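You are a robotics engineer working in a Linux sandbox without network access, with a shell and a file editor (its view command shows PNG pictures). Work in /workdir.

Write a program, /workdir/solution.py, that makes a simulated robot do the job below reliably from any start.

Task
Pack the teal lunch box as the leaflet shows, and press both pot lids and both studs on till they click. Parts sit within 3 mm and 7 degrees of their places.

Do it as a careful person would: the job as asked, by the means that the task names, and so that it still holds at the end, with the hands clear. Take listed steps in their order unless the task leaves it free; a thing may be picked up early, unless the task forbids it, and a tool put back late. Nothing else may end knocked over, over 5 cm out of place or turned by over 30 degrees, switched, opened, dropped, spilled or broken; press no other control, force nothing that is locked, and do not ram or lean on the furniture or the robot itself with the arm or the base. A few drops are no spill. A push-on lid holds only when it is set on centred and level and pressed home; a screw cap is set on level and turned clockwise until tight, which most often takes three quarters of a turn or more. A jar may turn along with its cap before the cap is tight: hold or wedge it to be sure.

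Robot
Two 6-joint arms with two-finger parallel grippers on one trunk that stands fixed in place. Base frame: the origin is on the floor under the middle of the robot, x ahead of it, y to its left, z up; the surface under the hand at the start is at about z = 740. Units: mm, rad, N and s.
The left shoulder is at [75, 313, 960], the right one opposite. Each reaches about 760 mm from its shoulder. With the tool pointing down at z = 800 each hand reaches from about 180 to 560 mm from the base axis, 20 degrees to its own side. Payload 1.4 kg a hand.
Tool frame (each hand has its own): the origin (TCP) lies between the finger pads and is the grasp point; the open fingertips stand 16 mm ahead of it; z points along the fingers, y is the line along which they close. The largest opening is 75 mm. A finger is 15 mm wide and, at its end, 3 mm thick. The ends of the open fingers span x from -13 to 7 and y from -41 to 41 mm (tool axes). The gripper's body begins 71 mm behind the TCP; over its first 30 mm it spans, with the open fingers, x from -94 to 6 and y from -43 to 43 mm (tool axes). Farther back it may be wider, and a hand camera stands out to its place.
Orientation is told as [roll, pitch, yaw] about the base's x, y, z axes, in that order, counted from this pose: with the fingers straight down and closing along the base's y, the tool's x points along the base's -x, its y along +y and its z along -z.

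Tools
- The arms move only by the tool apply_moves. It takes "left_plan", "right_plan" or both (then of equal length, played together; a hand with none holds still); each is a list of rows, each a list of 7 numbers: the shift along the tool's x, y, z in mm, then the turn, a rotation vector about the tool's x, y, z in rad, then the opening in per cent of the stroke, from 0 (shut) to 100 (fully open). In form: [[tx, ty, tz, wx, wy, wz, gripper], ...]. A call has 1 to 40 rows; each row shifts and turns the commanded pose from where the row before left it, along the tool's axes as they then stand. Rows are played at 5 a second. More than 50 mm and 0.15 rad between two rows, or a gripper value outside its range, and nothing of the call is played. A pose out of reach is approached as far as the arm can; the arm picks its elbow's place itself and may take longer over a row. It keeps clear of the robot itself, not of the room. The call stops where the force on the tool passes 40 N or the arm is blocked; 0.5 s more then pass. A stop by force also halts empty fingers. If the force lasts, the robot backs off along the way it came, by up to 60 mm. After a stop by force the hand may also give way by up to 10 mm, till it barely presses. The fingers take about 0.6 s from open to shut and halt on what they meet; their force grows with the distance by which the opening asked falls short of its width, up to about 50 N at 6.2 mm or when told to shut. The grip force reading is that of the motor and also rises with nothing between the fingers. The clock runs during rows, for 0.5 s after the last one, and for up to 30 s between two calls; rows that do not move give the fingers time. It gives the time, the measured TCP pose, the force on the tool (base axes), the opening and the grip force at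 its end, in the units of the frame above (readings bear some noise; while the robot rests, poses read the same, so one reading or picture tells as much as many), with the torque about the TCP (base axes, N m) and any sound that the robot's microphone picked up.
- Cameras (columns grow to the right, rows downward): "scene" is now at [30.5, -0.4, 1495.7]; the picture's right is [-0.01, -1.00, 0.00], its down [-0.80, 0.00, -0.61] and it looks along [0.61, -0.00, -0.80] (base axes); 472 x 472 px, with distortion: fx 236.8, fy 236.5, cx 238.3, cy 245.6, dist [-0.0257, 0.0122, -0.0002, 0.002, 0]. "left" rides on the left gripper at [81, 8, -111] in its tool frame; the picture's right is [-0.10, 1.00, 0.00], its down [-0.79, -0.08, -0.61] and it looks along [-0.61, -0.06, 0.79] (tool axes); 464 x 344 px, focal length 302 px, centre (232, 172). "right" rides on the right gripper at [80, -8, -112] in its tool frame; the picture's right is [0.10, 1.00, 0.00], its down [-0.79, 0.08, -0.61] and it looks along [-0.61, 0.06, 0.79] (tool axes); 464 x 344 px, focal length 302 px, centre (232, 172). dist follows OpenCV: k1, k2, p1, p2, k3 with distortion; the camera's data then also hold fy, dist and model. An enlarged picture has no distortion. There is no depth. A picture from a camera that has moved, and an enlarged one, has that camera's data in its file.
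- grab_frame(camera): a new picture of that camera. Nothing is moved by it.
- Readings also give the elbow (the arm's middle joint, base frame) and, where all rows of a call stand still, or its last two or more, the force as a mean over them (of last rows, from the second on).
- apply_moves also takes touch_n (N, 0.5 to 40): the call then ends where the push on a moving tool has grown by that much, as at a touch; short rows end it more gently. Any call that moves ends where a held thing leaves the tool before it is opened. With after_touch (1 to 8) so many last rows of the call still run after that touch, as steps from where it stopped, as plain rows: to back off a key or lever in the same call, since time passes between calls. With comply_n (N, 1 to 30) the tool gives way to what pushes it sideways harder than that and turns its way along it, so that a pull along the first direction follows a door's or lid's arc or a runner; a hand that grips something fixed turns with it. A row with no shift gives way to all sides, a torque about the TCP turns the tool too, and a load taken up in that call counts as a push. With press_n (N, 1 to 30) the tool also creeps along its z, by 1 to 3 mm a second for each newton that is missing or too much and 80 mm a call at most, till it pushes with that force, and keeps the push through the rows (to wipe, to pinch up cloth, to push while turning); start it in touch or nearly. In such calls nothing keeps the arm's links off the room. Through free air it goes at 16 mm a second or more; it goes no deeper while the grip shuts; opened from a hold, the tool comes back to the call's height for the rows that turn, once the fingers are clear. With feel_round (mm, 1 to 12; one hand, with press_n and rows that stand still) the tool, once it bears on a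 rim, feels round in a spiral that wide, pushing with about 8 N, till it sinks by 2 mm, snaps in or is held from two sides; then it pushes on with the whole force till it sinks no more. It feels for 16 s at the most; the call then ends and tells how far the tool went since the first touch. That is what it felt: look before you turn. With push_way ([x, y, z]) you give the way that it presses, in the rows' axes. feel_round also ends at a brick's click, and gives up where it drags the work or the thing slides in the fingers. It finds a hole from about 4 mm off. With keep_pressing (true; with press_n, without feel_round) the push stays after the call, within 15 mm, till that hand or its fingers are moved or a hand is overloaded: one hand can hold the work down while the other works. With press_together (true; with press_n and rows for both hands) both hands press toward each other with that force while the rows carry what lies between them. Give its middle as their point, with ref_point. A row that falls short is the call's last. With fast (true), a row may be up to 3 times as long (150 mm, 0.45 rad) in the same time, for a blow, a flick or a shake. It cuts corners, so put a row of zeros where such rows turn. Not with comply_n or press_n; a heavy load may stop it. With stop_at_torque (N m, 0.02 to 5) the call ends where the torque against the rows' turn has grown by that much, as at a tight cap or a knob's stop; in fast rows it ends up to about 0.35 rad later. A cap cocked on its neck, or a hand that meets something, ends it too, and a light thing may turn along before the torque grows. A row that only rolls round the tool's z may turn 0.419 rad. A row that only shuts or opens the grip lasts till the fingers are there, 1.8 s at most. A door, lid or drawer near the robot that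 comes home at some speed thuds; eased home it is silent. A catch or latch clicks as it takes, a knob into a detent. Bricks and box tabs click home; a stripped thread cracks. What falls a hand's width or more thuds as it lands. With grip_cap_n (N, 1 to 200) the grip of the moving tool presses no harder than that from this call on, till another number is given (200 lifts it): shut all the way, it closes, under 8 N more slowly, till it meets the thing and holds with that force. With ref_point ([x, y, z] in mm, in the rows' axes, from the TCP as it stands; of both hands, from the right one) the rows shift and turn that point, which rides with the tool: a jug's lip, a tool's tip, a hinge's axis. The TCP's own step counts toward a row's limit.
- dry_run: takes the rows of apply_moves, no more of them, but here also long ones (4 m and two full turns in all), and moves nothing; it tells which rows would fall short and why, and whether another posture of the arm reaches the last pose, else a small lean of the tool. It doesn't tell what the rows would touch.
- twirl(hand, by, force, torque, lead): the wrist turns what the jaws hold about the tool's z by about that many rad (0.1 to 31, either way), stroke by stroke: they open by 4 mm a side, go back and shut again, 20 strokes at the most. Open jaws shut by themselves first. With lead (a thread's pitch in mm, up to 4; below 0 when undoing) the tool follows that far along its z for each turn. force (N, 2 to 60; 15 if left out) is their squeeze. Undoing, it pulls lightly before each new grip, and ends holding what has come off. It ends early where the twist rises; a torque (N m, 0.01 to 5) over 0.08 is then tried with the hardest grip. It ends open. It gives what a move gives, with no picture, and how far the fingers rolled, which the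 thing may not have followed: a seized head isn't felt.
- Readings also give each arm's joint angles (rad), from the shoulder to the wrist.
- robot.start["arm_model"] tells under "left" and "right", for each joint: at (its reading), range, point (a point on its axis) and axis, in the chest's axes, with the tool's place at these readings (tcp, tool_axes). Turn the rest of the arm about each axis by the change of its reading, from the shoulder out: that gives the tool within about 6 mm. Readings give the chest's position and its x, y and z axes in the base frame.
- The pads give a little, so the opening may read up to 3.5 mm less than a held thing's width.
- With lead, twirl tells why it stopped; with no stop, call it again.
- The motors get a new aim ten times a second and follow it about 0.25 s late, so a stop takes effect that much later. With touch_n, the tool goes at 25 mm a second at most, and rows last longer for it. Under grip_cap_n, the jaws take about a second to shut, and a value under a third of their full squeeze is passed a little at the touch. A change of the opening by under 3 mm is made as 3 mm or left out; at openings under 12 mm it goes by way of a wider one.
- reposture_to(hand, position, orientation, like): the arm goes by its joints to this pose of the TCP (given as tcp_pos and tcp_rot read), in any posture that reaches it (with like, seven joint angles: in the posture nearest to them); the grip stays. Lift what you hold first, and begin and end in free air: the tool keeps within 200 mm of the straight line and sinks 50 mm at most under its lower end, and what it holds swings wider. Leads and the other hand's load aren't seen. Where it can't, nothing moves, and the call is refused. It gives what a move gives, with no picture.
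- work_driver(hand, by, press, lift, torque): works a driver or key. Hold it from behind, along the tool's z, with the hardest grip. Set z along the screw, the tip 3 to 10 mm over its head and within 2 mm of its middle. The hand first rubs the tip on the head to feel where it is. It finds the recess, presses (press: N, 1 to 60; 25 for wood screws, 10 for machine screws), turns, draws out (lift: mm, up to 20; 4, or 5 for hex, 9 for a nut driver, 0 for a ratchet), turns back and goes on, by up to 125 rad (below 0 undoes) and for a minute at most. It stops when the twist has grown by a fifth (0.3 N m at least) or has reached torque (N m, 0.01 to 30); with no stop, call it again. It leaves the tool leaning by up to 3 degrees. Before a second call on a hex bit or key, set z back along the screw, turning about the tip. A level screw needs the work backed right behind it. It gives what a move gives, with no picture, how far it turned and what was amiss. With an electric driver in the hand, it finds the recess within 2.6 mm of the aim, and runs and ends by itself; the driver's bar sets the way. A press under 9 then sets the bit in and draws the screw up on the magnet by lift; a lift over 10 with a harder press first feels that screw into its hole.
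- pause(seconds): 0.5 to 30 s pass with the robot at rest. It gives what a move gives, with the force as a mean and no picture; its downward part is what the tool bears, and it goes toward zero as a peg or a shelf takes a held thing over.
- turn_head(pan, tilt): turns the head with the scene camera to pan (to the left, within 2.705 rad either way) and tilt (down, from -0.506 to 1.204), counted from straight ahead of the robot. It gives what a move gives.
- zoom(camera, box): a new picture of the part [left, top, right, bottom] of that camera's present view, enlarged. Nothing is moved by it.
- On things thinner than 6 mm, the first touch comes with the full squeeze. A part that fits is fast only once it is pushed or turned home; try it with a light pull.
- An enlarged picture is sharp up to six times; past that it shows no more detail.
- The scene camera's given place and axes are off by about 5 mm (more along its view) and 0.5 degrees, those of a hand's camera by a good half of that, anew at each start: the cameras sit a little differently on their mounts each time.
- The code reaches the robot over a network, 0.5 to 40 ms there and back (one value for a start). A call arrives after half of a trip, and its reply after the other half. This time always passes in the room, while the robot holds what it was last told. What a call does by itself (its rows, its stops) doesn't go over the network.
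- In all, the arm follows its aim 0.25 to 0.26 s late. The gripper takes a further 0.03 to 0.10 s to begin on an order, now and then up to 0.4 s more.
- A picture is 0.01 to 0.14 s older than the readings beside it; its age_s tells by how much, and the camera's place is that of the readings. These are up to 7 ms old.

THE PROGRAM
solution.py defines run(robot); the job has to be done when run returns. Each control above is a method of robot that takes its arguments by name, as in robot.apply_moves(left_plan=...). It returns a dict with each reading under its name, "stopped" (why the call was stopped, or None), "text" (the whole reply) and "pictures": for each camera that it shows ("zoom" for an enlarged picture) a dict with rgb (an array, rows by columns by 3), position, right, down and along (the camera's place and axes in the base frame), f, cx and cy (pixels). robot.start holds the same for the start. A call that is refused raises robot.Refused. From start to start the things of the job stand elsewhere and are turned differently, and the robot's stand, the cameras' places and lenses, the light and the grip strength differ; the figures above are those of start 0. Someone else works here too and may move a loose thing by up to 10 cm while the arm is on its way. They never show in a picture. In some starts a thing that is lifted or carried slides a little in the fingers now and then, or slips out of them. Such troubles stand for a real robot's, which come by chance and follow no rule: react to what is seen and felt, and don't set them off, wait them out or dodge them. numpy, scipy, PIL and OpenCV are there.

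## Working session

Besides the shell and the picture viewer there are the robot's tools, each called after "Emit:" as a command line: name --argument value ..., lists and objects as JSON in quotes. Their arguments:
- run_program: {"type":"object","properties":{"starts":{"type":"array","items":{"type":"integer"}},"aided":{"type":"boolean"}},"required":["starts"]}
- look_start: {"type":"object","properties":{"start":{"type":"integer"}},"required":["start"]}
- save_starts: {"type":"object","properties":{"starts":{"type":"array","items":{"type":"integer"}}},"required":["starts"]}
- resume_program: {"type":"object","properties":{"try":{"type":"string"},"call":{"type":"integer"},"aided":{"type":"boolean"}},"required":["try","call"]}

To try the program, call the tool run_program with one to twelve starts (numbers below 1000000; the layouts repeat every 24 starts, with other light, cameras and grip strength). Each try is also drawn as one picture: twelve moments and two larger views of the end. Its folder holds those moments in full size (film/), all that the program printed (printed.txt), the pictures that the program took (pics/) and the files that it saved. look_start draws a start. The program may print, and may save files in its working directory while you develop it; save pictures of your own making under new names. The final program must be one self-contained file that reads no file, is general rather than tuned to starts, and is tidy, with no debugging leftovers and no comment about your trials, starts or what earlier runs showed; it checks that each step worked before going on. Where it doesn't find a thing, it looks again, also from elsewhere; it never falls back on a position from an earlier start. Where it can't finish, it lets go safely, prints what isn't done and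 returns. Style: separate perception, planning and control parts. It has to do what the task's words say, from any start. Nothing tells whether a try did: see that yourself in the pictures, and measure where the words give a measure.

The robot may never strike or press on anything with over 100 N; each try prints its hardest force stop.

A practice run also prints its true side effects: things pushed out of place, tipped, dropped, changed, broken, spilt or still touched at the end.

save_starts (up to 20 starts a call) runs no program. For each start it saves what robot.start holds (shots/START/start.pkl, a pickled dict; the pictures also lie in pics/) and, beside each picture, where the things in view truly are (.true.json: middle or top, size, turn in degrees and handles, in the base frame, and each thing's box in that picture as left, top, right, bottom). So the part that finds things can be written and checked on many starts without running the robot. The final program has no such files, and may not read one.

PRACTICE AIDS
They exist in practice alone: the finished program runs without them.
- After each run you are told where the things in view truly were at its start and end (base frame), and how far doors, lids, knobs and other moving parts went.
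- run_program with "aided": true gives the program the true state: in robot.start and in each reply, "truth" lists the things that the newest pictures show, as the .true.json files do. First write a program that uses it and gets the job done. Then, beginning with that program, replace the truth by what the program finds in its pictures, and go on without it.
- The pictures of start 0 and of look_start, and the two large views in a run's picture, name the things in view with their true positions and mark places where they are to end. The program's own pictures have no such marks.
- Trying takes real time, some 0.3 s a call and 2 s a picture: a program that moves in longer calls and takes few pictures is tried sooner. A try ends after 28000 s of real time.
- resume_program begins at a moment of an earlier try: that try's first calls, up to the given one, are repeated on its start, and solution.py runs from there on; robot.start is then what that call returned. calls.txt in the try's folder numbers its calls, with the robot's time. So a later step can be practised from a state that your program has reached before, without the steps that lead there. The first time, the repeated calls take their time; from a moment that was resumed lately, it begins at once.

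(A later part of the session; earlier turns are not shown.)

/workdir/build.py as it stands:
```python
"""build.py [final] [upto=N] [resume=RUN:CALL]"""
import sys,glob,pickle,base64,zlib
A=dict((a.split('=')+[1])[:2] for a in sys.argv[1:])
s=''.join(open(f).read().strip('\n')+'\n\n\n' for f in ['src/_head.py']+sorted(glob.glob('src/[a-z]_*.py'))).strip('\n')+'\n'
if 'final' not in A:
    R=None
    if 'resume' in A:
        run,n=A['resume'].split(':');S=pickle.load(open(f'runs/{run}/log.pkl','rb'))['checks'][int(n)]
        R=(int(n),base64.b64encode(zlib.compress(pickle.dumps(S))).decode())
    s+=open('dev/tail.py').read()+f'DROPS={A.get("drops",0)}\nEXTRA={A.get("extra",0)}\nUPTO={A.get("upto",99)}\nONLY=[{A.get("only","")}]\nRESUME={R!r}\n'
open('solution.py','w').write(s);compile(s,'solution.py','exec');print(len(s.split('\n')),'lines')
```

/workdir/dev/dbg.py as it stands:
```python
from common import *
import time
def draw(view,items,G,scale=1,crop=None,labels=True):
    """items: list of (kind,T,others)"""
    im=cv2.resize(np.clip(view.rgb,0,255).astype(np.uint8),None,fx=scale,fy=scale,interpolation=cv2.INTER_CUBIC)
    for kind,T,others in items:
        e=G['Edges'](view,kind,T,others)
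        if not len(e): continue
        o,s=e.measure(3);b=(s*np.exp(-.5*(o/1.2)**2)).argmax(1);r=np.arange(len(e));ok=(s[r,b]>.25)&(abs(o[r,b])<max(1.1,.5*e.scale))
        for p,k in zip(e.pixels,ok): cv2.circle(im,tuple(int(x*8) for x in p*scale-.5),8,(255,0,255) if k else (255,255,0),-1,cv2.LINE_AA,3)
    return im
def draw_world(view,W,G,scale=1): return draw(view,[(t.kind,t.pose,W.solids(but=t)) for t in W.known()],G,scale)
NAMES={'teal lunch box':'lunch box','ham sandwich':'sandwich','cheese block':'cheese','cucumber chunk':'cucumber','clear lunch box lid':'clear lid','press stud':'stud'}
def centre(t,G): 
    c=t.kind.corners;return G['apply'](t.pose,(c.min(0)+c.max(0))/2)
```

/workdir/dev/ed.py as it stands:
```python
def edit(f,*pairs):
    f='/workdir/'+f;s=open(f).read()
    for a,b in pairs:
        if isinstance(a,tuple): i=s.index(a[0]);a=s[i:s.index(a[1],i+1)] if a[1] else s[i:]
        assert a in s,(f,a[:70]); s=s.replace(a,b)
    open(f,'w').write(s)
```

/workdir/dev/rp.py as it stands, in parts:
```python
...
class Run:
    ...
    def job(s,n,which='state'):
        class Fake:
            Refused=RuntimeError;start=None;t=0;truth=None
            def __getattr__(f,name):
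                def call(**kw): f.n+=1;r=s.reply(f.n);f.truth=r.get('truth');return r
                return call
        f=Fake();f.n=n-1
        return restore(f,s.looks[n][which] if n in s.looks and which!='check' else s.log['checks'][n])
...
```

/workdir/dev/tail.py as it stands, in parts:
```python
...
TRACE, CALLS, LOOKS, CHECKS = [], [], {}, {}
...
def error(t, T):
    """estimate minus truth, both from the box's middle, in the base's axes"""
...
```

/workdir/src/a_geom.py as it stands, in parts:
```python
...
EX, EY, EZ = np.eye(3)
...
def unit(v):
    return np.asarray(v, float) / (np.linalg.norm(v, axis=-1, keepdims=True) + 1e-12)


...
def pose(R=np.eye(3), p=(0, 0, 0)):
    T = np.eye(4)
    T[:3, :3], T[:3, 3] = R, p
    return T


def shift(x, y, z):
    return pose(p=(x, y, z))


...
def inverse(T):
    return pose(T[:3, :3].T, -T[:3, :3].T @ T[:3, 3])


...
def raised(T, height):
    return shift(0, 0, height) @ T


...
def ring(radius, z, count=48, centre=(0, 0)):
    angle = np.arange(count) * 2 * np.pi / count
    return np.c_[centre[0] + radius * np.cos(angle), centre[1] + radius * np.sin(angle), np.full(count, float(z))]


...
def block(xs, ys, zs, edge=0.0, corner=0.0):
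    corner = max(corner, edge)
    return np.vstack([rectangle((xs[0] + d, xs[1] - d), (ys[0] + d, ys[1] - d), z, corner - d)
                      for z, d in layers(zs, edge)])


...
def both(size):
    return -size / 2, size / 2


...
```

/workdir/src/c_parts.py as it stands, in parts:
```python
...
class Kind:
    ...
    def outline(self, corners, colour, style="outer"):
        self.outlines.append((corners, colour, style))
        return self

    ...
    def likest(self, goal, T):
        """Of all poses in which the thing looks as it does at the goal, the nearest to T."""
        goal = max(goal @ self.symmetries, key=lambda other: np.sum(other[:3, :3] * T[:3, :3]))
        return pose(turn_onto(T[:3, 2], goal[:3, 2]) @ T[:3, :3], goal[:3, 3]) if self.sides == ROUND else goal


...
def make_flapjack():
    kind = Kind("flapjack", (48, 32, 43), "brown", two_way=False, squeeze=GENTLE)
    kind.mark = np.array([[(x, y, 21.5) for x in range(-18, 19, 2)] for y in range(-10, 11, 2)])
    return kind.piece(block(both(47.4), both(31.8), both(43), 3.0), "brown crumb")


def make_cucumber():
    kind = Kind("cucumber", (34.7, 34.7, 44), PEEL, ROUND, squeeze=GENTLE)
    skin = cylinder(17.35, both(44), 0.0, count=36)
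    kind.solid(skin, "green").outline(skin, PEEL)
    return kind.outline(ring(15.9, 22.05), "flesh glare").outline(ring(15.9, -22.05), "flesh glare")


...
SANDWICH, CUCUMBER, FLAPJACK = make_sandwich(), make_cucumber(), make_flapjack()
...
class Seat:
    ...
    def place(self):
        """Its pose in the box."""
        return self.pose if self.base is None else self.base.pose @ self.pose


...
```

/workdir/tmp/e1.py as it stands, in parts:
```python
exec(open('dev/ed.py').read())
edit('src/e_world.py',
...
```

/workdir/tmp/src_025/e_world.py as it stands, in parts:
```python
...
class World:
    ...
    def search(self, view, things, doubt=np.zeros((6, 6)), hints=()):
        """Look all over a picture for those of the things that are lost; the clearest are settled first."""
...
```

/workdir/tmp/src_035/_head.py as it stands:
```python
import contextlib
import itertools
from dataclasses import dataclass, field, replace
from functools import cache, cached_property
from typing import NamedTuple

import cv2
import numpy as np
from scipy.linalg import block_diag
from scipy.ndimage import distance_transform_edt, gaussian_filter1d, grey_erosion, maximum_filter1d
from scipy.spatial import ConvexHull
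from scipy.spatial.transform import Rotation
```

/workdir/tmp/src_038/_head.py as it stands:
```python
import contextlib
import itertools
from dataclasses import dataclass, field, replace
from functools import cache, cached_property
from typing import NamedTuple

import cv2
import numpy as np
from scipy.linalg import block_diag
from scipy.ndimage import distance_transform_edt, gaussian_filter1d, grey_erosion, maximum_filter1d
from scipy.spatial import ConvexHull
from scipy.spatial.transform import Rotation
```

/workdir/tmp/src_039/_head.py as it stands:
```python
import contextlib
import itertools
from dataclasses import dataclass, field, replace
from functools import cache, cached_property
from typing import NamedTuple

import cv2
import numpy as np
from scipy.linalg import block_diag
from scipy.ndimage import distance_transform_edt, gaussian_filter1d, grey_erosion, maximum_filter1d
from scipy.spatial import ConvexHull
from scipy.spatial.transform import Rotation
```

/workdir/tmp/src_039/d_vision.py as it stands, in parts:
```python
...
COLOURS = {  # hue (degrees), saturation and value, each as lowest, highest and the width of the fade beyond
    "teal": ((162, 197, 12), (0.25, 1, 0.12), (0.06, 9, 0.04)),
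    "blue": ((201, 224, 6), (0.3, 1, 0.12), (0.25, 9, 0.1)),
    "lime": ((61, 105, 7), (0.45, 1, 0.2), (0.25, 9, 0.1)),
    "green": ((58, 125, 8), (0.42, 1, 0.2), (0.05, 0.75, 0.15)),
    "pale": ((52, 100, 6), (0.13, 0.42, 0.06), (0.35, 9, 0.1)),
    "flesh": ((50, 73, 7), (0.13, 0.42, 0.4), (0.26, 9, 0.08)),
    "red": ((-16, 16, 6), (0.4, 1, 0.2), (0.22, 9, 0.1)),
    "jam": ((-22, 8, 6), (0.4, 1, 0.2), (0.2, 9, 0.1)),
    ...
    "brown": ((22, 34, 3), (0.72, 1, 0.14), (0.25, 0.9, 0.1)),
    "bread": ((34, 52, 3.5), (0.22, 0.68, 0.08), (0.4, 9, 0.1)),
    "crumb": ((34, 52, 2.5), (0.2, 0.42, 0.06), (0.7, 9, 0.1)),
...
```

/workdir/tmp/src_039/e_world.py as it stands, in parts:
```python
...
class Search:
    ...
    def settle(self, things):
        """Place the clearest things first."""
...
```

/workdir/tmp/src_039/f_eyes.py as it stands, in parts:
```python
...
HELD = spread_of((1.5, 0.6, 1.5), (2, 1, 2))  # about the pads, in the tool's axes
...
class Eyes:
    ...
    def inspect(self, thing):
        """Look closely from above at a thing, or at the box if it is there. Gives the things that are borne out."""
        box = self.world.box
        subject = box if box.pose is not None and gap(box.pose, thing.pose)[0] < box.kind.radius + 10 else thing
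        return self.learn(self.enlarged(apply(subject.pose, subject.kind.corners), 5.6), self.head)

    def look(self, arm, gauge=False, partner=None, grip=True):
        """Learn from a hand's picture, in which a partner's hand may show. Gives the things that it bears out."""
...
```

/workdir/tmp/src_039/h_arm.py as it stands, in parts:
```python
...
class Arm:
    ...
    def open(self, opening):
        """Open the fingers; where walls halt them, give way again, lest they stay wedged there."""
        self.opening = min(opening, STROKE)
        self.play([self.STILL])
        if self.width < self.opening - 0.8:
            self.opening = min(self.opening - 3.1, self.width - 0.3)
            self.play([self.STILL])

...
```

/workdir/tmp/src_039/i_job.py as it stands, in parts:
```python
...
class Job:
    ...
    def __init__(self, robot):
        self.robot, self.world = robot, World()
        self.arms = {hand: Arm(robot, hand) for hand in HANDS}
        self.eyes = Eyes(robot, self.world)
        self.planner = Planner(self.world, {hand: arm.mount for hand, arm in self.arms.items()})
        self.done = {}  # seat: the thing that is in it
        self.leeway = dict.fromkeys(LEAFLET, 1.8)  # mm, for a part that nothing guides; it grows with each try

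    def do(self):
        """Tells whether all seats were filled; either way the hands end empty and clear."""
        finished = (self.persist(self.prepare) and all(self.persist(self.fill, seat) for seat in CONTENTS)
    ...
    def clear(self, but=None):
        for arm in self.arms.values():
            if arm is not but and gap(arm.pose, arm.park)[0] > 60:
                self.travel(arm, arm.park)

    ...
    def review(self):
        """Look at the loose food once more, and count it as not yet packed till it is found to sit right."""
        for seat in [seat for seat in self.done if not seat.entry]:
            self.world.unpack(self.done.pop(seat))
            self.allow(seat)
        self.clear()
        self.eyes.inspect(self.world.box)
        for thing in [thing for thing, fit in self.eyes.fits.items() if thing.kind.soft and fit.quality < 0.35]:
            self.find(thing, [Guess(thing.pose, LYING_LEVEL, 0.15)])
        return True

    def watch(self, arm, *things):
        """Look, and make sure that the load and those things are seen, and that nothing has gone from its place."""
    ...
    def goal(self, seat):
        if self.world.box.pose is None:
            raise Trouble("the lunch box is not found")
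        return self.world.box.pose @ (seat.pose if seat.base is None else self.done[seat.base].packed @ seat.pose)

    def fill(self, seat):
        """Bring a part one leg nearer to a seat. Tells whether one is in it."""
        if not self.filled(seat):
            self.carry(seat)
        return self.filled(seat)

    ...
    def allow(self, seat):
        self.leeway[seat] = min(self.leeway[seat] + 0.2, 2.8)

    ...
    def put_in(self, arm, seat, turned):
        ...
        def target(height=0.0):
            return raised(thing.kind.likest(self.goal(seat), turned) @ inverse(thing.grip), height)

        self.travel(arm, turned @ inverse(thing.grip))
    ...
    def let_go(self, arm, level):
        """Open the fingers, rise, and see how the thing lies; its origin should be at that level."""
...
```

```bash
cd /workdir; cat dev/rp.py; ls runs | tail -30; export OMP_NUM_THREADS=1; python3 dev/pq.py 23
```

```text
"""replay tools: rp.py RUN n n ... [redo] -> overlay of looks in tmp/a.png"""
from dbg import *
load_src(*[os.path.basename(f)[:-3] for f in sorted(glob.glob('/workdir/src/[a-z]_*.py'))],g=globals())
exec(open('/workdir/dev/tail.py').read())
class Run:
    def __init__(s,name):
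        s.dir='/workdir/runs/'+name;s.log=pickle.load(open(s.dir+'/log.pkl','rb'));s.calls={c['n']:c for c in s.log['calls']};s.looks=s.log['looks']
        s.files=sorted(f for f in glob.glob(s.dir+'/pics/*.png') if not os.path.basename(f).startswith('000'));s.files.sort(key=lambda f:int(os.path.basename(f).split('_')[0]))
        if s.files[-1].endswith('scene.png') and len(s.files)<40: s.files.pop()
        ns=[n for n,c in s.calls.items() if c['pictures']];s.file=dict(zip(ns,s.files[-len(ns):]))
    def reply(s,n):
        c=dict(s.calls[n]);c['pictures']={k:{**p,'rgb':cv2.imread(s.file[n])[:,:,::-1].copy()} for k,p in c['pictures'].items()};return c
    def job(s,n,which='state'):
        class Fake:
            Refused=RuntimeError;start=None;t=0;truth=None
            def __getattr__(f,name):
                def call(**kw): f.n+=1;r=s.reply(f.n);f.truth=r.get('truth');return r
                return call
        f=Fake();f.n=n-1
        return restore(f,s.looks[n][which] if n in s.looks and which!='check' else s.log['checks'][n])
    def redo(s,n):
        j=s.job(n);h=s.looks[n]['hand']
        if 'thing' in s.looks[n]: j.eyes.inspect(j.world.things[s.looks[n]['thing']]);v=j.eyes.last
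        elif h=='scene':
            got=[];old=j.eyes.enlarged;j.eyes.enlarged=lambda *a: got.append(old(*a)) or got[-1];j.eyes.survey();v=got[0]
        else: j.eyes.look(j.arms[h],**{x:j.arms.get(y,y) for x,y in s.looks[n]['k'].items()});v=j.eyes.last
        return j,v
    def overlay(s,n,scale=1):
        j,v=s.redo(n);h=s.looks[n]['hand'];W=j.world;items=[(t.kind,t.pose,W.solids(but=t)) for t in W.known()]
        im=draw(v,items,globals(),scale)
        if h!='scene':
            a=j.arms[h];tool=v.pose@inverse(a.mount.eye)
            if a.load is not None or s.looks[n]['k'].get('gauge'):
                v2=View(im.astype(np.float32) if scale==1 else cv2.resize(im,None,fx=1/scale,fy=1/scale,interpolation=cv2.INTER_AREA).astype(np.float32),v.focal,v.centre,v.pose);v2.rgb=v.rgb
                if a.load is not None: v2.in_the_way=v.in_the_way[:-len(a.load.kind.solids)];it=(a.load.kind,tool@a.load.grip,W.solids())
                else: it=(FINGERTIPS,tool,[])
                i2=draw(v2,[it],globals(),scale);base=draw(v2,[],globals(),scale);m=(i2!=base).any(2);im[m]=i2[m]
        return im
if __name__=='__main__':
    R=Run(sys.argv[1]);ns=[int(a) for a in sys.argv[2:] if a.isdigit()];o=dict(a.split('=') for a in sys.argv[2:] if '=' in a)
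    show([R.reply(n)['pictures'].popitem()[1]['rgb'] if 'raw' in sys.argv else R.overlay(n,int(o.get('s',1))) for n in ns],cols=int(o.get('c',3)),labels=ns)
    if 'v' in sys.argv: print('\n'.join(TRACE))
036_start102
036_start103
036_start104
036_start105
036_start106
036_start107
036_start96
036_start97
036_start98
036_start99
037_start108
037_start109
037_start110
037_start111
037_start112
037_start113
037_start114
037_start115
037_start72
037_start80
038_start114
038_start115
038_start77
038_start80
039_start121
039_start122
039_start123
039_start124
039_start126
039_start127
('che', 'l', '48') 29 r>2:3 r>2.5:1 true[0.2 0.1]±[1.1 0.8] lag[ 0.1 -0.2  2.3]±[0.6 0.5 1.1] heldERR[-0.1 -0.1]±[0.8 0.6] inspERR[ 0.  -0.1]±[0.4 0.3] release[0.1 0.1]±[0.8 0.6] looks[2.9]±[1.7]
('che', 'r', '48') 3 r>2:1 r>2.5:1 true[1.3 0.1]±[1.  1.1] lag[ 0.  -1.3  2. ]±[0.3 1.4 0. ] heldERR[-1.5 -0.9]±[1.5 0.2] inspERR[-0.2 -0.3]±[0.3 0.1] release[-0.3  0.5]±[0.2 0.7] looks[3.3]±[1.2]
('cuc', 'l', '35') 19 r>2:2 r>2.5:1 true[-0.2  0.5]±[1.1 0.5] lag[-0.1  0.2  2. ]±[0.5 0.5 0.9] heldERR[-0.2 -0.1]±[1.  0.4] inspERR[-0.  -0.1]±[0.5 0.4] release[-0.3  0.1]±[0.4 0.4] looks[2.7]±[1.7]
('cuc', 'r', '35') 3 r>2:0 r>2.5:0 true[0.2 0.6]±[0.8 0.1] lag[0.3 0.  2.1]±[0.4 0.2 0.4] heldERR[-0.6 -0.2]±[0.7 0.3] inspERR[ 0.4 -0.5]±[0.2 0.1] release[-0.7  0.4]±[0.5 0.4] looks[1.]±[0.]
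('fla', 'l', '48') 28 r>2:8 r>2.5:5 true[-0.4  0.8]±[1.2 0.8] lag[0.2 0.3 2. ]±[0.6 0.5 0.8] heldERR[ 0.7 -0.2]±[0.9 0.5] inspERR[ 0.1 -0.2]±[0.4 0.5] release[0.  0.2]±[0.5 0.5] looks[3.2]±[1.6]
('fla', 'r', '48') 5 r>2:3 r>2.5:3 true[-1.7  0.1]±[1.6 0.8] lag[ 0.2 -0.2  1.3]±[0.4 0.3 1.1] heldERR[ 1.8 -0.1]±[1.5 0.8] inspERR[ 0.4 -0.5]±[0.4 0.3] release[-0.1  0.2]±[0.4 0.1] looks[3.2]±[0.7]
('san', 'l', '52') 75 r>2:17 r>2.5:8 true[-0.3 -0.2]±[0.9 1.1] lag[0.  0.  2.2]±[0.5 0.6 0.9] heldERR[0.3 0. ]±[1.1 2.3] inspERR[0.3 0.4]±[0.7 0.6] release[-0.1 -0.2]±[1.  1.7] looks[2.7]±[1.5]
```

```bash
cd /workdir/dev; export OMP_NUM_THREADS=1; cat > pq3.py <<'E'
from rp import *
import rp
V=lambda s:np.array(s.split(),float);D={};part=int(sys.argv[1])
COLOURS['oats']=((34,60,4),(0.3,0.9,0.1),(0.2,0.9,0.08))
COLOURS['oats2']=((30,52,4),(0.45,1,0.1),(0.15,0.75,0.08))
B=lambda size,edge,dz=0:block(*map(both,size),edge)+(0,0,dz)
VAR={'now':[(B((47.4,31.8,43),3),'brown crumb','outer')],
'bread':[(B((47.4,31.8,43),3),'brown crumb bread','outer')],
'oats':[(B((47.4,31.8,43),3),'brown crumb oats','outer')],
'oats2':[(B((47.4,31.8,43),3),'brown crumb oats2','outer')],
'oatsH':[(B((47.4,31.8,44),3,.5),'brown crumb oats','outer')],
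}
for f in sorted(glob.glob('/workdir/runs/0[23][0-9]_*/trace.txt'))[part::2]:
    run=f.split('/')[3]
    if int(run[:3])<23: continue
    R=None
    for sec in open(f).read().split('\n== '):
        m=re.search(r'look#(\d+) (\w) held\[True[^\n]*ERR\[([^\]]*)\][^\n]*\n(?:   settle[^\n]*\n)?   place',sec)
        if not(m and 'take fla' in sec) or np.abs(V(m[3])).max()>6: continue
        R=R or Run(run);n=int(m[1]);h='left' if m[2]=='l' else 'right'
        for name,o in VAR.items():
            FLAPJACK.outlines[:]=o
            j=R.job(n);a=j.arms[h];a.load.spread=HELD*1.0;j.eyes.look(a);q=re.search(r'held\[\w+ (\d+)',' '.join(TRACE));TRACE.clear();TRACE.append('')
            e=V(re.search(r'ERR\[([^\]]*)\]',error(a.load,a.pose@a.load.grip))[1]);x=unit(a.pose[:3,0]*(1,1,0));y=np.cross(EZ,x)
            D.setdefault(name,[]).append([e@x,e@y,e[2],int(q[1]) if q else 0])
pickle.dump(D,open(f'../tmp/pq{part}.pkl','wb'))
E
(python3 pq3.py 0 & python3 pq3.py 1; wait); python3 - <<'E'
import pickle,numpy as np
np.set_printoptions(precision=2,suppress=True)
a,b=[pickle.load(open(f'../tmp/pq{k}.pkl','rb')) for k in (0,1)]
for k in a:
    v=np.array(a[k]+b[k]);print(k,len(v),v.mean(0),v.std(0),np.sqrt((v[:,:2]**2).sum(1).mean()),np.sort(v[:,3])[:6])
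E
```

```text
now 39 [-0.13  0.08  0.09 66.56] [1.04 0.61 1.64 6.68] 1.2145485602168145 [50. 50. 59. 60. 60. 61.]
bread 39 [-0.03  0.09  0.7  81.9 ] [1.06 0.61 0.86 7.5 ] 1.2266276470925797 [65. 69. 70. 70. 72. 73.]
oats 39 [-0.    0.1   0.87 86.1 ] [1.05 0.61 0.72 4.65] 1.2224397630785335 [75. 75. 76. 81. 82. 82.]
oats2 39 [-0.1   0.11  0.92 83.9 ] [1.07 0.62 0.91 5.88] 1.2439597651983372 [67. 75. 75. 77. 77. 78.]
oatsH 39 [ 0.11  0.1   0.1  84.92] [1.05 0.61 0.75 4.79] 1.224954211597057 [73. 75. 77. 78. 79. 80.]
```

```bash
cd /workdir/dev; python3 - <<'E'
import pickle,numpy as np
np.set_printoptions(precision=1,suppress=True,linewidth=220)
a,b=[pickle.load(open(f'../tmp/pq{k}.pkl','rb')) for k in (0,1)]
for k in ('now','oats','oatsH'):
    v=np.array(a[k]+b[k]);print(k);print(v[:,0]);print(v[:,1]);print(v[:,2])
E
grep -n "== 8" -A14 ../runs/039_start121/trace.txt | sed 's/{search[^}]*}//g' | cut -c1-220 | head -90
```

```text
now
[-0.3  0.6  0.4  0.1  2.  -2.1 -3.   0.4  1.1  0.9  0.7 -0.6 -1.4  0.4 -0.4 -0.3 -0.1 -2.6 -0.4 -1.4 -0.3  0.7  0.9 -0.2 -1.  -0.7 -0.1 -0.1  0.7  1.2 -0.5 -1.1  1.7  1.  -0.  -0.5 -0.2 -0.1 -0.6]
[ 0.2  0.8 -0.2 -0.1  0.9 -0.2 -0.5  0.2  0.4  0.7 -0.3  1.   1.2 -0.5  0.5  0.2 -0.5 -0.3  0.5 -0.2  0.2 -1.  -0.8  1.2 -0.5  1.   0.4 -1.   0.1 -0.9  0.4 -0.4 -1.1  0.1  0.4  0.3  0.1  0.2  0.4]
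[ 0.8  1.1  0.3  1.2 -6.2 -1.7 -1.4  0.2  0.8  2.   1.6 -0.3  0.3  1.3 -0.2  1.2 -5.8 -0.5 -0.4 -0.8  0.6  0.4  1.2  0.4  0.1 -1.  -0.7  0.8  1.2  0.7  1.   1.1  1.3  0.2  1.5  0.5  0.5 -0.1  0.5]
oats
[ 0.   0.8  0.6  0.1  0.1 -2.1 -2.9  0.4  1.5  1.   1.  -0.5 -1.   0.7 -0.3 -0.1 -1.1 -2.5 -0.5 -1.2  0.   0.9  1.4 -0.1 -0.9 -0.4  0.4  0.   0.9  1.7 -0.3 -0.7  2.   1.2  0.3 -0.1 -0.1  0.2 -0.5]
[ 0.2  0.7 -0.1 -0.1  1.2 -0.2 -0.4  0.3  0.4  0.7 -0.2  1.   1.2 -0.5  0.6  0.1 -0.4 -0.2  0.5 -0.   0.2 -1.1 -0.8  1.2 -0.5  1.1  0.3 -1.   0.1 -0.8  0.4 -0.4 -1.1  0.1  0.4  0.3  0.1  0.1  0.3]
[ 1.1  1.4  0.6  1.4  0.7 -0.5 -0.9  0.5  1.4  2.   2.   0.1  0.5  1.6  0.3  1.7  1.3 -0.1 -0.2 -0.1  0.7  0.9  1.7  1.3  0.3  0.2 -0.   0.9  1.5  1.1  1.4  1.8  1.6  1.3  1.8  0.9  0.8  0.3  0.8]
oatsH
[ 0.2  1.   0.8 -0.1  0.2 -2.  -2.7  0.6  1.8  1.2  1.  -0.3 -0.9  0.9 -0.1 -0.  -1.1 -2.4 -0.  -1.1  0.2  1.   1.7  0.  -0.7 -0.3  0.5  0.   1.1  1.9 -0.1 -0.7  1.4  1.4  0.4  0.1 -0.3  0.4 -0.6]
[ 0.2  0.7 -0.1 -0.1  1.1 -0.2 -0.4  0.3  0.4  0.7 -0.2  1.   1.3 -0.5  0.6  0.1 -0.4 -0.2  0.5 -0.   0.3 -1.1 -0.8  1.2 -0.5  1.   0.3 -1.   0.1 -0.8  0.4 -0.4 -1.   0.   0.4  0.3  0.1  0.1  0.3]
[ 0.3  0.7 -0.2  0.4 -0.1 -1.3 -1.7 -0.3  0.7  1.3  1.2 -0.7 -0.4  0.8 -0.5  0.9  0.4 -1.  -0.8 -1.  -0.2  0.1  0.9  0.5 -0.5 -0.7 -0.8  1.   0.9  0.4  0.6  0.9  1.1  0.5  0.9  0.1 -0.1 -0.5  0.1]
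144:== 8 flapjack @294 t=368.1
145-  take fla left at [466. 198. 771.] w48 lean38 skew0/0 cost3.0 
146-  look#296 l cam0.6/0.1 lunbox:81 fooboa:77d2 fla:75d2 yelpot:61 redpot:68
147-   search [('fla', array([465., 199., 771.]))]
148-   #300 377.4s {'grip_cap_n': 3.5} w 47.0 g 2.5 F [-0.6, 0.6, 0.9]  
149-  look#304 l held[True 62/63 [-0.5 -0.1  0.   0.2 -0.1 -0.1]] cam0.4/0.1 lunbox:80 fooboa:86 yelpot:65 redpot:47n62 ERR[ 2.2  2.3 -0. ] tilt 0/0
150-  look#306 l held[True 71 [-0.  -0.   0.1  0.2 -0.   0.1]] cam2.5/0.6 lunbox:73 fooboa:32n18 lidboa:84 ERR[-0.3  0.6  1.2] tilt 0/1
151-   settle x3 miss 1.3/2.0
152-  look#311 l held[True 53/71 [-0. -0.  0.  0.  0. -0.]] cam0.8/0.2 lunbox:55 lidboa:65 (1.2s) ERR[1.7 0.5 0.8] tilt 0/1
153-   place
154-  look#314 l cam0.7/0.1 lunbox:58d2 (1.4s) ERR[1.8 0.3 0.1] tilt 0/1
155-  look#316 l cam0.2/0.1 lunbox:61 ERR[2.1 0.2 0.6] tilt 0/1
156-   -> True lag [ 0.2 -0.8  1.9]
157-  inspect#320 cam0.0/0.0 lunbox:63d2 fooboa:54d2 fla:75d2 ERR[0.2 0.2 0.6] tilt 0/0
158-  sits False [ 1.  -1.8 -0.   0.  -0.  -0.3]
159:== 8 flapjack @320 t=399.5
160-  take fla left at [559.   2. 766.] w48 lean38 skew-4/0 cost6.0 
161-  look#322 l cam0.1/0.1 lunbox:57 fla:55 lidboa:79 (1.1s)
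162-   search [('fla', array([560.,   2., 766.]))]
163-   #326 414.6s {'grip_cap_n': 3.5} w 46.8 g 6.8 F [3.9, -3.6, 1.9]  
164-  look#331 l held[True 72 [-0.6 -0.8  0.5  1.6 -0.7 -1.1]] cam0.4/0.1 lunbox:56 lidboa:80 fooboa:53 ERR[0.6 0.8 1.1] tilt 1/1
165-  look#333 l held[True 73 [-0.1 -0.1  0.4  0.6 -0.3  0.1]] cam0.5/0.1 lunbox:57d2 fooboa:33n22 lidboa:84 ERR[1.2 0.4 0.5] tilt 0/2
166-   settle x3 miss 1.9/2.0
167-  look#338 l held[True 61/69 [-0.   0.   0.1  0.1  0.   0. ]] cam0.5/0.1 lunbox:59d2 lidboa:81 (1.3s) ERR[ 2.7  0.2 -0.6] tilt 0/2
168-   place
169-  look#342 l cam0.2/0.0 lunbox:61 ERR[ 2.5  0.4 -0.4] tilt 0/1
170-  look#344 l cam0.2/0.0 lunbox:62 ERR[2.9 0.1 0. ] tilt 0/1
171-  look#346 l cam0.1/0.0 lunbox:59 (1.4s) ERR[3.1 0.4 0.1] tilt 0/1
172-  look#348 l cam0.1/0.0 lunbox:61 ERR[ 2.9 -0.3 -0.1] tilt 0/1
173-  look#350 l cam0.0/0.0 lunbox:60 (1.3s) ERR[ 2.6 -0.4 -0.1] tilt 0/1
--
177:== 8 flapjack @354 t=445.2
178-  take fla right at [558.   3. 765.] w48 lean30 skew-4/0 cost6.1 
179-  look#356 r cam1.4/0.1 lunbox:57 fla:68 fooboa:41n18
180-   search [('fla', array([557.,   2., 766.]))]
181-   #359 456.2s {'grip_cap_n': 3.5} w 45.4 g 3.4 F [0.6, -1.3, 2.2]  
182-  look#364 r held[True 76 [-1.7 -0.7  0.8  1.6 -1.5 -1.3]] cam1.0/0.2 lunbox:64d2 lidboa:70 fooboa:42n30 ERR[-0.7  0.4  0.1] tilt 3/3
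183-  look#366 r held[True 73 [-0.2 -0.1  0.3  0.4 -0.2 -0.1]] cam0.6/0.2 lunbox:61 lidboa:79 fooboa:42n31 ERR[-0.5 -0.3 -1.5] tilt 1/5
184-  look#370 r held[True 64/57 [-0.   0.   0.   0.1  0.1  0. ]] cam0.6/0.1 lunbox:56 lidboa:71 fooboa:40n14 (1.4s) ERR[ 0.6 -0.4 -0.5] tilt 1/6
185-   settle x4 miss 1.8/1.5
186-   place
187-  look#376 r cam1.0/0.2 lunbox:62d2 ERR[ 2.3 -0.3 -1.9] tilt 0/5
188-  look#378 r cam0.3/0.1 lunbox:61 ERR[ 2.1 -0.  -0.8] tilt 0/6
189-  look#380 r cam0.1/0.1 lunbox:62 ERR[ 1.5  0.5 -0.5] tilt 0/6
190-  look#382 r cam0.1/0.0 lunbox:63 ERR[ 2.4  0.3 -0.9] tilt 0/5
191-   -> True lag [0.4 0.9 2.5]
--
194:== 8 flapjack @386 t=482.3
195-  take fla right at [558.   4. 766.] w48 lean30 skew-4/0 cost6.1 
196-  look#388 r cam0.8/0.1 lunbox:60 fla:59 fooboa:60 (1.1s)
197-   search [('fla', array([557.,   3., 766.]))]
198-   #392 493.7s {'grip_cap_n': 3.5} w 45.9 g 9.0 F [-1.5, -0.4, 0.2]  
199-  look#397 r held[True 69/73 [-1.2 -0.5  0.6  1.5 -1.4 -0.7]] cam0.5/0.1 lunbox:51 lidboa:78 fooboa:53 (1.2s) ERR[ 0.1  0.3 -0.9] tilt 3/0
200-  look#399 r held[True 70/71 [-0.3 -0.1  0.3  0.6 -0.5 -0.1]] cam0.4/0.0 lunbox:48n160d2 lidboa:83 fooboa:38n30 (1.3s) ERR[ 2.5  0.3 -2. ] tilt 1/2
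201-  look#402 r held[True 63/61 [-0.   0.  -0.   0.2  0.   0.1]] cam0.4/0.0 lunbox:55 lidboa:73 fooboa:49n16 (1.3s) ERR[ 1.4  0.1 -0.9] tilt 1/4
202-   place
203-  look#406 r cam0.6/0.1 lunbox:61 ERR[ 3.3  0.3 -2.3] tilt 0/3
204-  look#408 r cam0.0/0.1 lunbox:59 (1.2s) ERR[ 2.3  0.1 -1.7] tilt 0/3
205-   -> True lag [ 0.3 -0.3  2.6]
206-  inspect#412 cam0.0/0.0 lunbox:64 fooboa:54 fla:73d2 ERR[ 0.2 -0.4  0.6] tilt 0/0
207-  sits False [ 0.7 -2.8 -0.1  0.   0.1 -1.1]
208:== 8 flapjack @412 t=517.2
209-  take fla right at [558.   3. 765.] w48 lean30 skew-4/0 cost6.1 
210-  look#414 r cam0.4/0.0 lunbox:61 fla:66 fooboa:46n15
211-   search [('fla', array([558.,   2., 766.]))]
212-   #418 527.4s {'grip_cap_n': 3.5} w 47.6 g 4.2 F [-4.4, -3.6, 0.4]  
213-  look#423 r held[True 72 [-3.3 -0.5  0.5  1.3 -3.3 -0.4]] cam0.6/0.1 lunbox:50d2 lidboa:80 fooboa:56 ERR[ 0.4 -0.4 -1.2] tilt 4/0
214-  stopover [330. -72. 762.] 
215-  look#425 r held[True 82 [-0.3 -0.1  0.7  0.6 -0.3 -0.1]] cam1.7/0.2 lunbox:77d2 yelpotlid:90d2 ERR[ 0.8  2.  -2.1] tilt 0/4
216-  inspect#431 cam0.1/0.0 lunbox:68 fla:79d4 lidboa:91d2 yelpotlid:68 redpotlid:94 ERR[-0.   0.1  0.6] tilt 0/0
217:== 8 flapjack @431 t=544.6
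218-  take fla right at [331. -76. 762.] w48 lean30 skew0/0 cost3.0 
219-  look#433 r cam1.5/0.2 lunbox:79d2 fla:75 yelpotlid:86
220-   search [('fla', array([331., -76., 761.]))]
221-   #436 556.2s {'grip_cap_n': 3.5} w 47.0 g 2.3 F [-0.3, 0.1, 0.7]  
222-  look#440 r held[True 86 [-0.7  0.1  0.1  0.  -0.1  0.2]] cam0.6/0.2 lunbox:76 ERR[ 1.   1.9 -0.8] tilt 0/0
223-  look#442 r held[True 76 [ 0.7 -0.   0.5  0.1  0.1  0. ]] cam1.3/0.6 lunbox:64 lidboa:81 fooboa:43n27 ERR[-0.4 -1.2  0.9] tilt 1/1
224-  look#445 r held[True 64/64 [0.  0.  0.1 0.  0.  0. ]] cam0.3/0.1 lunbox:61 lidboa:73 fooboa:48n13 ERR[ 0.8 -0.2  0.9] tilt 0/1
225-   place
226-  look#447 r cam1.1/0.3 lunbox:60 ERR[ 2.  -0.6  0.9] tilt 1/1
227-  look#449 r cam0.2/0.1 lunbox:57 (1.1s) ERR[ 0.8 -0.3  0.7] tilt 1/1
228-  look#451 r cam0.4/0.1 lunbox:60 ERR[ 1.7 -0.5  0.6] tilt 0/0
229-  look#453 r cam0.1/0.0 lunbox:56 (1.1s) ERR[ 0.9 -0.7 -0.1] tilt 0/0
230-   -> True lag [-0.2 -0.2  2.2]
231-  inspect#457 cam0.0/0.0 lunbox:62 fooboa:54 fla:70 ERR[-0.3 -0.1  0.7] tilt 0/0
```

```bash
cd /workdir; cat > dev/pq4.py <<'E'
import re,glob,sys,numpy as np
np.set_printoptions(precision=1,suppress=True,linewidth=200)
V=lambda s:np.array(s.split(),float)
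pairs={'same':[],'other':[]}
for f in sorted(glob.glob('/workdir/runs/0[23][0-9]_*/trace.txt')):
    if int(f.split('/')[3][:3])<23: continue
    L=[]
    for sec in open(f).read().split('\n== '):
        m=re.search(r'   place.*?-> True lag \[([^\]]*)\]\n  inspect[^\n]*\n  sits \w+ \[([^\]]*)\]',sec,re.S);t=re.search(r'take (\w\w\w)\d? (\w)\w+ at .*? w(\d+)',sec)
        if not(m and t): continue
        lag,s=V(m[1]),V(m[2]);seen=np.array([s[1],-s[0]])
        if np.abs(seen).max()>6: continue
        L.append((sec.split()[0],t[1],t[2],seen-lag[:2]))
    for a,b in zip(L,L[1:]):
        pairs['same' if a[0]==b[0] else 'other'].append((a[2]==b[2],*a[3],*b[3]))
for k,v in pairs.items():
    v=np.array(v)
    for hand in (1,0):
        w=v[v[:,0]==hand]
        print(k,'samehand' if hand else 'otherhand',len(w),[ (round(np.corrcoef(w[:,1+i],w[:,3+i])[0,1],2), round((w[:,1+i]@w[:,3+i])/(w[:,1+i]@w[:,1+i]),2), w[:,3+i].std().round(1)) for i in (0,1)])
E
python3 dev/pq4.py
```

```text
same samehand 20 [(np.float64(0.59), np.float64(0.41), np.float64(1.4)), (np.float64(0.65), np.float64(0.4), np.float64(0.9))]
same otherhand 7 [(np.float64(0.96), np.float64(0.66), np.float64(1.3)), (np.float64(0.15), np.float64(0.0), np.float64(0.3))]
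other samehand 126 [(np.float64(0.22), np.float64(0.37), np.float64(0.9)), (np.float64(0.21), np.float64(0.24), np.float64(0.7))]
other otherhand 13 [(np.float64(0.38), np.float64(0.55), np.float64(1.5)), (np.float64(0.02), np.float64(0.02), np.float64(0.8))]
```

```bash
cd /workdir; export OMP_NUM_THREADS=1; cp -r src tmp/src_040pre; cd dev; R="039_start121 039_start122 039_start124 038_start80 038_start115 034_start64 034_start71 027_start13 024_start2"; (python3 cu2.py 8 $R > ../tmp/o1.txt 2>&1 & python3 cu2.py 7 $R > ../tmp/o2.txt 2>&1; wait); cut -c1-250 ../tmp/o1.txt ../tmp/o2.txt; cd ..; python3 - <<'E'
exec(open('dev/ed.py').read())
edit('src/d_vision.py',('''    "red": ((-16''','''    "mint": ((70, 100, 6), (0.12, 0.33, 0.06), (0.75, 9, 0.1)),
    "red": ((-16'''),('''    "bread": ((34''','''    "oats": ((34, 60, 4), (0.3, 0.9, 0.1), (0.2, 0.9, 0.08)),
    "bread": ((34'''))
edit('src/c_parts.py',('''    return kind.outline(ring(15.9, 22.05), "flesh glare").outline(ring(15.9, -22.05), "flesh glare")''','''    return kind.outline(ring(15.9, 22.05), "flesh mint glare").outline(ring(15.9, -22.05), "flesh mint glare")'''),
('''block(both(47.4), both(31.8), both(43), 3.0), "brown crumb")''','''block(both(47.4), both(31.8), (-21.5, 22), 3.0), "brown crumb oats")'''))
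E
cd dev;(python3 cu2.py 8 $R > ../tmp/o1.txt 2>&1 & python3 cu2.py 7 $R > ../tmp/o2.txt 2>&1; wait); cut -c1-250 ../tmp/o1.txt ../tmp/o2.txt
```

```text
034_start64 339 hand 7 ['42', '0', '7', '7']
034_start64 341 hand 7 ['44', '78', '7', '8', '81']
034_start64 345 hand 8 ['86', '0', '8', '20', '94', '90']
scene 13 q [61 63 64 65 70 70 72 76 78 79 80 81] mean 73 err [1.  0.9 0.7 0.7 0.6 0.6 0.6 0.6] mean 0.60
hand 17 q [ 7  7  8 49 52 59 60 63 68 73 73 74] mean 59 err [0.9 0.7 0.6 0.6] mean 0.73
held 40 q [50 60 62 63 63 64 65 66 67 69 70 70] mean 71 err [2.6 1.5 1.4 1.3 1.3 1.1 1.  1. ] mean 0.84
039_start121 292 scene 2 ['65', '48', '2']
034_start71 247 hand 44 ['81', '44', '46']
scene 11 q [ 2 52 77 77 78 78 79 81 82 82 84] mean 70 err [2.1 1.4 1.  0.8 0.6 0.6 0.5 0.4] mean 0.76
hand 13 q [44 69 69 70 81 83 83 86 87 89 89 91] mean 79 err [0.6 0.4 0.4] mean 0.48
held 33 q [47 48 58 62 68 68 68 72 73 73 73 74] mean 77 err [2.1 1.8 1.6 1.5 1.3 1.2 1.2 1.2] mean 0.97
039_start121 431 scene 24 ['68', '24', '32', '91', '69', '94']
034_start64 339 hand 10 ['42', '0', '10', '32']
034_start64 341 hand 11 ['44', '78', '11', '12', '81']
034_start64 345 hand 0 ['86', '0', '0', '9', '94', '90']
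scene 13 q [24 65 70 70 72 72 73 76 82 84 87 88] mean 73 err [2.  1.8 1.7 1.5 0.9 0.6 0.5 0.4] mean 0.87
hand 17 q [ 0 10 11 57 65 68 69 71 75 77 78 80] mean 63 err [1.2 0.9 0.8 0.3] mean 0.80
held 40 q [70 73 74 78 79 80 81 81 81 82 83 83] mean 85 err [2.6 1.6 1.4 1.3 1.2 1.2 1.2 0.9] mean 0.85
034_start71 247 hand 44 ['81', '44', '46']
scene 11 q [77 77 77 77 78 79 81 81 82 82 84] mean 79 err [1.4 1.  0.8 0.6 0.6 0.6 0.5 0.4] mean 0.63
hand 13 q [44 69 69 70 81 83 83 86 87 89 89 91] mean 79 err [0.6 0.4 0.4] mean 0.48
held 33 q [47 48 58 62 68 68 68 72 73 73 73 74] mean 77 err [2.1 1.8 1.6 1.5 1.3 1.2 1.2 1.2] mean 0.97
```

```bash
cd /workdir; python3 - <<'E'
exec(open('dev/ed.py').read())
edit('src/d_vision.py',('''    "oats": ((34, 60, 4), (0.3, 0.9, 0.1), (0.2, 0.9, 0.08)),
''',''))
edit('src/c_parts.py',('''block(both(47.4), both(31.8), (-21.5, 22), 3.0), "brown crumb oats")''','''block(both(47.4), both(31.8), both(43), 3.0), "brown crumb")'''))
edit('src/i_job.py',('''it grows with each try

    def do''','''it grows with each try
        self.bias = np.zeros(3)  # mm, from where such parts are believed to be let go to where they are then seen

    def do'''),
('''            return raised(thing.kind.likest(self.goal(seat), turned) @ inverse(thing.grip), height)
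''','''            aim = self.goal(seat) if seat.entry else shift(*-self.bias) @ self.goal(seat)
            return raised(thing.kind.likest(aim, turned) @ inverse(thing.grip), height)
'''),
('''                self.allow(seat)
                self.let_go(arm, self.goal(seat)[2, 3])
                return True
''','''                self.allow(seat)
                believed = self.offset(arm.pose @ thing.grip, seat)
                self.let_go(arm, self.goal(seat)[2, 3])
                if not seat.entry and thing.pose is not None:
                    error = self.offset(thing.pose, seat) - believed
                    self.bias += 0.4 * (error - self.bias) * (np.linalg.norm(error) < 4.5)
                return True
'''),
('''    def fill(self, seat):''','''    def offset(self, T, seat):
        """How far a pose lies to the side of a seat."""
        return (T[:3, 3] - self.goal(seat)[:3, 3]) * (1, 1, 0)

    def fill(self, seat):'''))
E
cat dev/tail.py | head -150
```

```text
# ---- development only ----
import pickle, time, base64, traceback, re, zlib
np.set_printoptions(precision=1, suppress=True, linewidth=200)
TRACE, CALLS, LOOKS, CHECKS = [], [], {}, {}
JOB = None
SLIP, SLIPS = [None], {}
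CAP = 1250
def say(*a): TRACE.append(' '.join(map(str, a)))
def short(t):
    same = [u for u in JOB.world.things if u.kind.name == t.kind.name]
    return ''.join(w[:3] for w in t.kind.name.split()) + (str(same.index(t)) if len(same) > 1 else '')
class Spy:
    def __init__(s, robot, n=0): s.robot, s.n, s.start, s.Refused, s.t, s.truth = robot, n, robot.start, robot.Refused, 0, None
    def __getattr__(s, name):
        def call(**kw):
            r = None
            if s.t > CAP and not RESUME: raise KeyboardInterrupt('time cap')
            if name == 'apply_moves' and SLIP[0] is not None:
                h = 'left' if 'left_plan' in kw else 'right'; arm = JOB.arms[h]; rows = kw[h + '_plan']
                if arm.load is not None and rows[0][6] == 0:
                    if SLIP[0] < len(rows):
                        k = SLIP[0]; SLIP[0] = None; wide = min(100, (arm.load.width + 7) / .75)
                        s.robot.apply_moves(**{h + '_plan': rows[:k] + [x[:6] + [wide] for x in rows[k:k + 3]]})
                        r = s.robot.apply_moves(**{h + '_plan': [[0] * 7] * 2}); r['stopped'] = 'TEST: the held thing left the tool'
                    else: SLIP[0] -= len(rows)
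            r = r or getattr(s.robot, name)(**kw); s.n += 1
            d = {k: v for k, v in r.items() if k != 'pictures'}
            d.update(call=name, kw=kw, n=s.n, pictures={c: {k: v for k, v in p.items() if k != 'rgb'} for c, p in r.get('pictures', {}).items()})
            if r.get('pictures'): s.truth = r.get('truth')
            CALLS.append(d); s.t = r.get('time', s.t)
            if name == 'apply_moves':
                h = 'left' if 'left_plan' in kw else 'right'; o = {k: v for k, v in kw.items() if not k.endswith('_plan') and k != 'push_way'}
                extra = [l for l in r['text'].split('\n') if l.strip() and not re.match(r'(time|left|right|chest|head pan|.*stops so far)', l) and l != r['stopped']]
                if o or extra or r['stopped']: say(f'   #{s.n} {r["time"]}s', o, 'w', r[h + '_gripper_width'], 'g', r[h + '_grasp_force'], 'F', r[h + '_ft_force'], 'STOP ' + r['stopped'] if r['stopped'] else '', ' | '.join(extra)[:420])
            return r
        return call
def snapshot(j):
    T = j.world.things
    return pickle.loads(pickle.dumps(dict(things=[{k: v for k, v in vars(t).items() if k != 'kind'} for t in T],
        mounts={h: {k: v for k, v in vars(a.mount).items() if k != 'kinematics'} for h, a in j.arms.items()},
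        arms={h: {**{k: v for k, v in vars(a).items() if k not in ('robot', 'mount', 'load', 'watch')}, 'load': None if a.load is None else T.index(a.load)} for h, a in j.arms.items()},
        over=None if j.eyes.overview is None else (j.eyes.overview.rgb.shape, j.eyes.overview.focal, j.eyes.overview.centre, j.eyes.overview.pose), leeway=list(j.leeway.values()),
        unclear=[T.index(t) for t in j.eyes.unclear], head=vars(j.eyes.head), tints=j.eyes.tints, done={LEAFLET.index(s): T.index(t) for s, t in j.done.items() if t in T},
        start={**{k: v for k, v in j.robot.start.items() if k.endswith(('_tcp_pos', '_tcp_rot', '_width'))}, 'pictures': {c: {k: v for k, v in p.items() if k != 'rgb'} for c, p in j.robot.start['pictures'].items()}})))
def restore(robot, S):
    global JOB
    S = pickle.loads(pickle.dumps(S)); robot.start = {**S['start'], 'left_ft_force': [0, 0, 0], 'right_ft_force': [0, 0, 0]}; JOB = j = Job(robot); T = j.world.things
    for t, d in zip(T, S['things']): vars(t).update(d)
    for h, a in j.arms.items():
        vars(a.mount).update(S['mounts'][h]); vars(a).update(S['arms'][h]); a.load = None if a.load is None else T[a.load]
    vars(j.eyes.head).update(S['head']); j.eyes.tints = S['tints']; j.done = {LEAFLET[s]: T[t] for s, t in S['done'].items()}
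    if S.get('over'): j.eyes.overview = View(np.zeros(S['over'][0], np.uint8), *S['over'][1:])
    j.leeway.update(zip(LEAFLET, S.get('leeway', [])))
    for t, d in zip(T, S['things']):
        if 'handled' not in d: t.handled = t.spot is not None
    j.eyes.unclear = {T[k] for k in S.get('unclear', [])}; j.world.assemble()
    return j
def wrap(cls, name):
    def deco(f):
        old = getattr(cls, name); setattr(cls, name, lambda self, *a, **k: f(old, self, *a, **k))
    return deco
def deg(d): return np.r_[d[:3], np.degrees(d[3:])]
@wrap(World, 'follow')
def _(old, w, view, mount, things):
    before = {t: t.pose for t in things}; c = mount.camera(mount.state); fits = old(w, view, mount, things)
    TRACE[-1] += ' cam%.1f/%.1f ' % gap(view.pose, c) + ' '.join(f'{short(t)}:{f.quality * 100:.0f}' + (f'n{f.count}' if f.quality < .5 else '') + ('d%.0f' % gap(t.pose, before[t])[0] if gap(t.pose, before[t])[0] > 1.5 else '') for t, f in fits.items() if f.count >= 10)
    return fits
@wrap(Eyes, 'follow_load')
def _(old, e, view, tool, thing, w):
    g = thing.grip; FITS.clear(); r = old(e, view, tool, thing, w); TRACE[-1] += f' held[{r} {"/".join(FITS)} {deg(difference(thing.grip, g))}]'; return r
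FITS = []; _best = best_fit
def best_fit(*a): f = _best(*a); FITS.append('%.0f' % (f.quality * 100)); return f
@wrap(Eyes, 'look')
def _(old, e, arm, *a, **k):
    n = e.robot.n + 1; LOOKS[n] = dict(state=snapshot(JOB), hand=arm.hand, k={x: getattr(y, 'hand', y) for x, y in k.items()}); say(f'  look#{n} {arm.hand[0]}'); t = time.process_time(); i = len(TRACE) - 1
    r = old(e, arm, *a, **k); LOOKS[n]['after'] = snapshot(JOB)
    if time.process_time() - t > 1: TRACE[i] += ' (%.1fs)' % (time.process_time() - t)
    if arm.load is not None: TRACE[i] += error(arm.load, arm.pose @ arm.load.grip)
    return r
NAMES = {'teal lunch box': 'lunch box', 'ham sandwich': 'sandwich', 'cheese block': 'cheese', 'cucumber chunk': 'cucumber', 'clear lunch box lid': 'clear lid', 'press stud': 'stud'}
BOXTRUE = [None]
def middle(t, T): c = (BOX if t is JOB.world.box else t.kind).corners; return apply(T, (c.min(0) + c.max(0)) / 2)
def error(t, T):
    """estimate minus truth, both from the box's middle, in the base's axes"""
    truth = getattr(JOB.robot, 'truth', None)
    if not isinstance(truth, list) or T is None or JOB.world.box.pose is None: return ''
    box = [u for u in truth if u['name'] == 'teal lunch box']; BOXTRUE[0] = box[0] if box else BOXTRUE[0]
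    same = [u for u in truth if NAMES.get(u['name'], u['name']) == t.kind.name]
    if not same or BOXTRUE[0] is None: return ''
    rel = middle(t, T) - middle(JOB.world.box, JOB.world.box.pose); u = min(same, key=lambda u: np.linalg.norm(rel - np.array(u['centre']) + BOXTRUE[0]['centre']))
    return f' ERR{rel - np.array(u["centre"]) + BOXTRUE[0]["centre"]} tilt {slant(T):.0f}/{u["tilt"]}'
@wrap(Eyes, 'inspect')
def _(old, e, thing):
    n = e.robot.n + 1; LOOKS[n] = dict(state=snapshot(JOB), hand='scene', thing=e.world.things.index(thing)); say(f'  inspect#{n}'); r = old(e, thing); TRACE[-1] += error(thing, thing.pose); return r
@wrap(Job, 'review')
def _(old, j):
    say('== review'); r = old(j)
    for t in j.world.known():
        if t.kind.soft: s = min((s for s in LEAFLET if s.kind is t.kind), key=lambda s: gap(j.goal(s), t.pose)[0]); TRACE[-1] += f' | {short(t)} {(inverse(j.goal(s)) @ t.pose)[:2, 3]}'
    return r
@wrap(Eyes, 'survey')
def _(old, e):
    n = e.robot.n + 1; LOOKS[n] = dict(state=snapshot(JOB), hand='scene'); say(f'  survey#{n}'); t = time.process_time(); r = old(e); LOOKS[n]['after'] = snapshot(JOB)
    say('   lost:', [short(t) for t in e.world.lost()], '%.1fs' % (time.process_time() - t)); return r
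@wrap(Search, 'find')
def _(old, w, things):
    lost = [t for t in things if t.pose is None]; old(w, things)
    if 0 < len(lost) < 4: say('   search', [(short(t), None if t.pose is None else t.pose[:3, 3].round()) for t in lost])
@wrap(Job, 'carry')
def _(old, j, seat):
    SLIP[0] = SLIPS.pop(LEAFLET.index(seat), None); CHECKS[j.robot.n] = snapshot(j); say(f'== {LEAFLET.index(seat)} {seat} @{j.robot.n} t={j.robot.t}'); save(); return old(j, seat)
@wrap(Job, 'take')
def _(old, j, arm, thing, leg):
    say(f'  take {short(thing)} {arm.hand} at {thing.pose[:3, 3].round()} w{leg.width:.0f} lean{np.degrees(np.arccos(-(thing.pose @ leg.grasp)[2, 2])):.0f} skew{leg.skew}/{leg.swing} cost{leg.cost:.1f}', '' if leg.direct else 'VIA')
    return old(j, arm, thing, leg)
@wrap(Job, 'tow')
def _(old, j, thing):
    say('  TOW', short(thing), thing.pose[:3, 3].round()); n = len(CALLS); r = old(j, thing)
    if not r: return r
    say('   ', [(np.round(c[h + '_tcp_pos']), np.round(c[h + '_ft_force'])) for c in CALLS[n:] if c['call'] == 'apply_moves' for h in HANDS if h + '_plan' in c['kw']][-7:])
    say('  TOWED', None if thing.pose is None else (thing.pose[:3, 3].round(), thing.pose[:3, 0].round(1))); return r
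@wrap(Job, 'put_in')
def _(old, j, arm, seat, turned):
    thing = arm.load; r = old(j, arm, seat, turned)
    if r and thing.pose is not None: G = thing.kind.likest(j.goal(seat), thing.pose); B = inverse(j.world.box.pose); say('  sits', j.sits(thing, seat), deg(difference(B @ thing.pose, B @ G)))
    return r
@wrap(Job, 'recover')
def _(old, j):
    loads = [a.load for a in j.arms.values() if a.load is not None]; old(j)
    for t in loads:
        true = [(u['centre'], u['tilt']) for u in (j.robot.truth or []) if NAMES.get(u['name'], u['name']) == t.kind.name]
        say('  RECOVERED', short(t), 'held' if t.grip is not None else None if t.pose is None else f'{t.pose[:3, 3].round()} {slant(t.pose):.0f}{error(t, t.pose)}', true if t.pose is None else '')
@wrap(Eyes, 'reconsider')
def _(old, e, t):
    r = old(e, t)
    if r: say('  RECONSIDERED', short(t), t.pose[2, :3].round(1), error(t, t.pose))
    return r
@wrap(Job, 'confirm')
def _(old, j, t, roll):
    if not t.doubtful: return old(j, t, roll)
    say('  confirm', short(t), t.pose[:3, 3].round()); r = old(j, t, roll)
    if not r: say('  REFUTED', short(t), None if t.pose is None else t.pose[:3, 3].round())
    return r
@wrap(Job, 'scout')
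def _(old, j, things):
    if any(t.pose is None for t in things): say('  SCOUT', [short(t) for t in things if t.pose is None])
    return old(j, things)
@wrap(Trouble, '__init__')
```

```bash
cd /workdir; python3 build.py; cp -r src tmp/src_040; awk 'length>120' src/*.py; python3 -c "import ast;ast.parse(open('solution.py').read())"
```

```text
2854 lines
```

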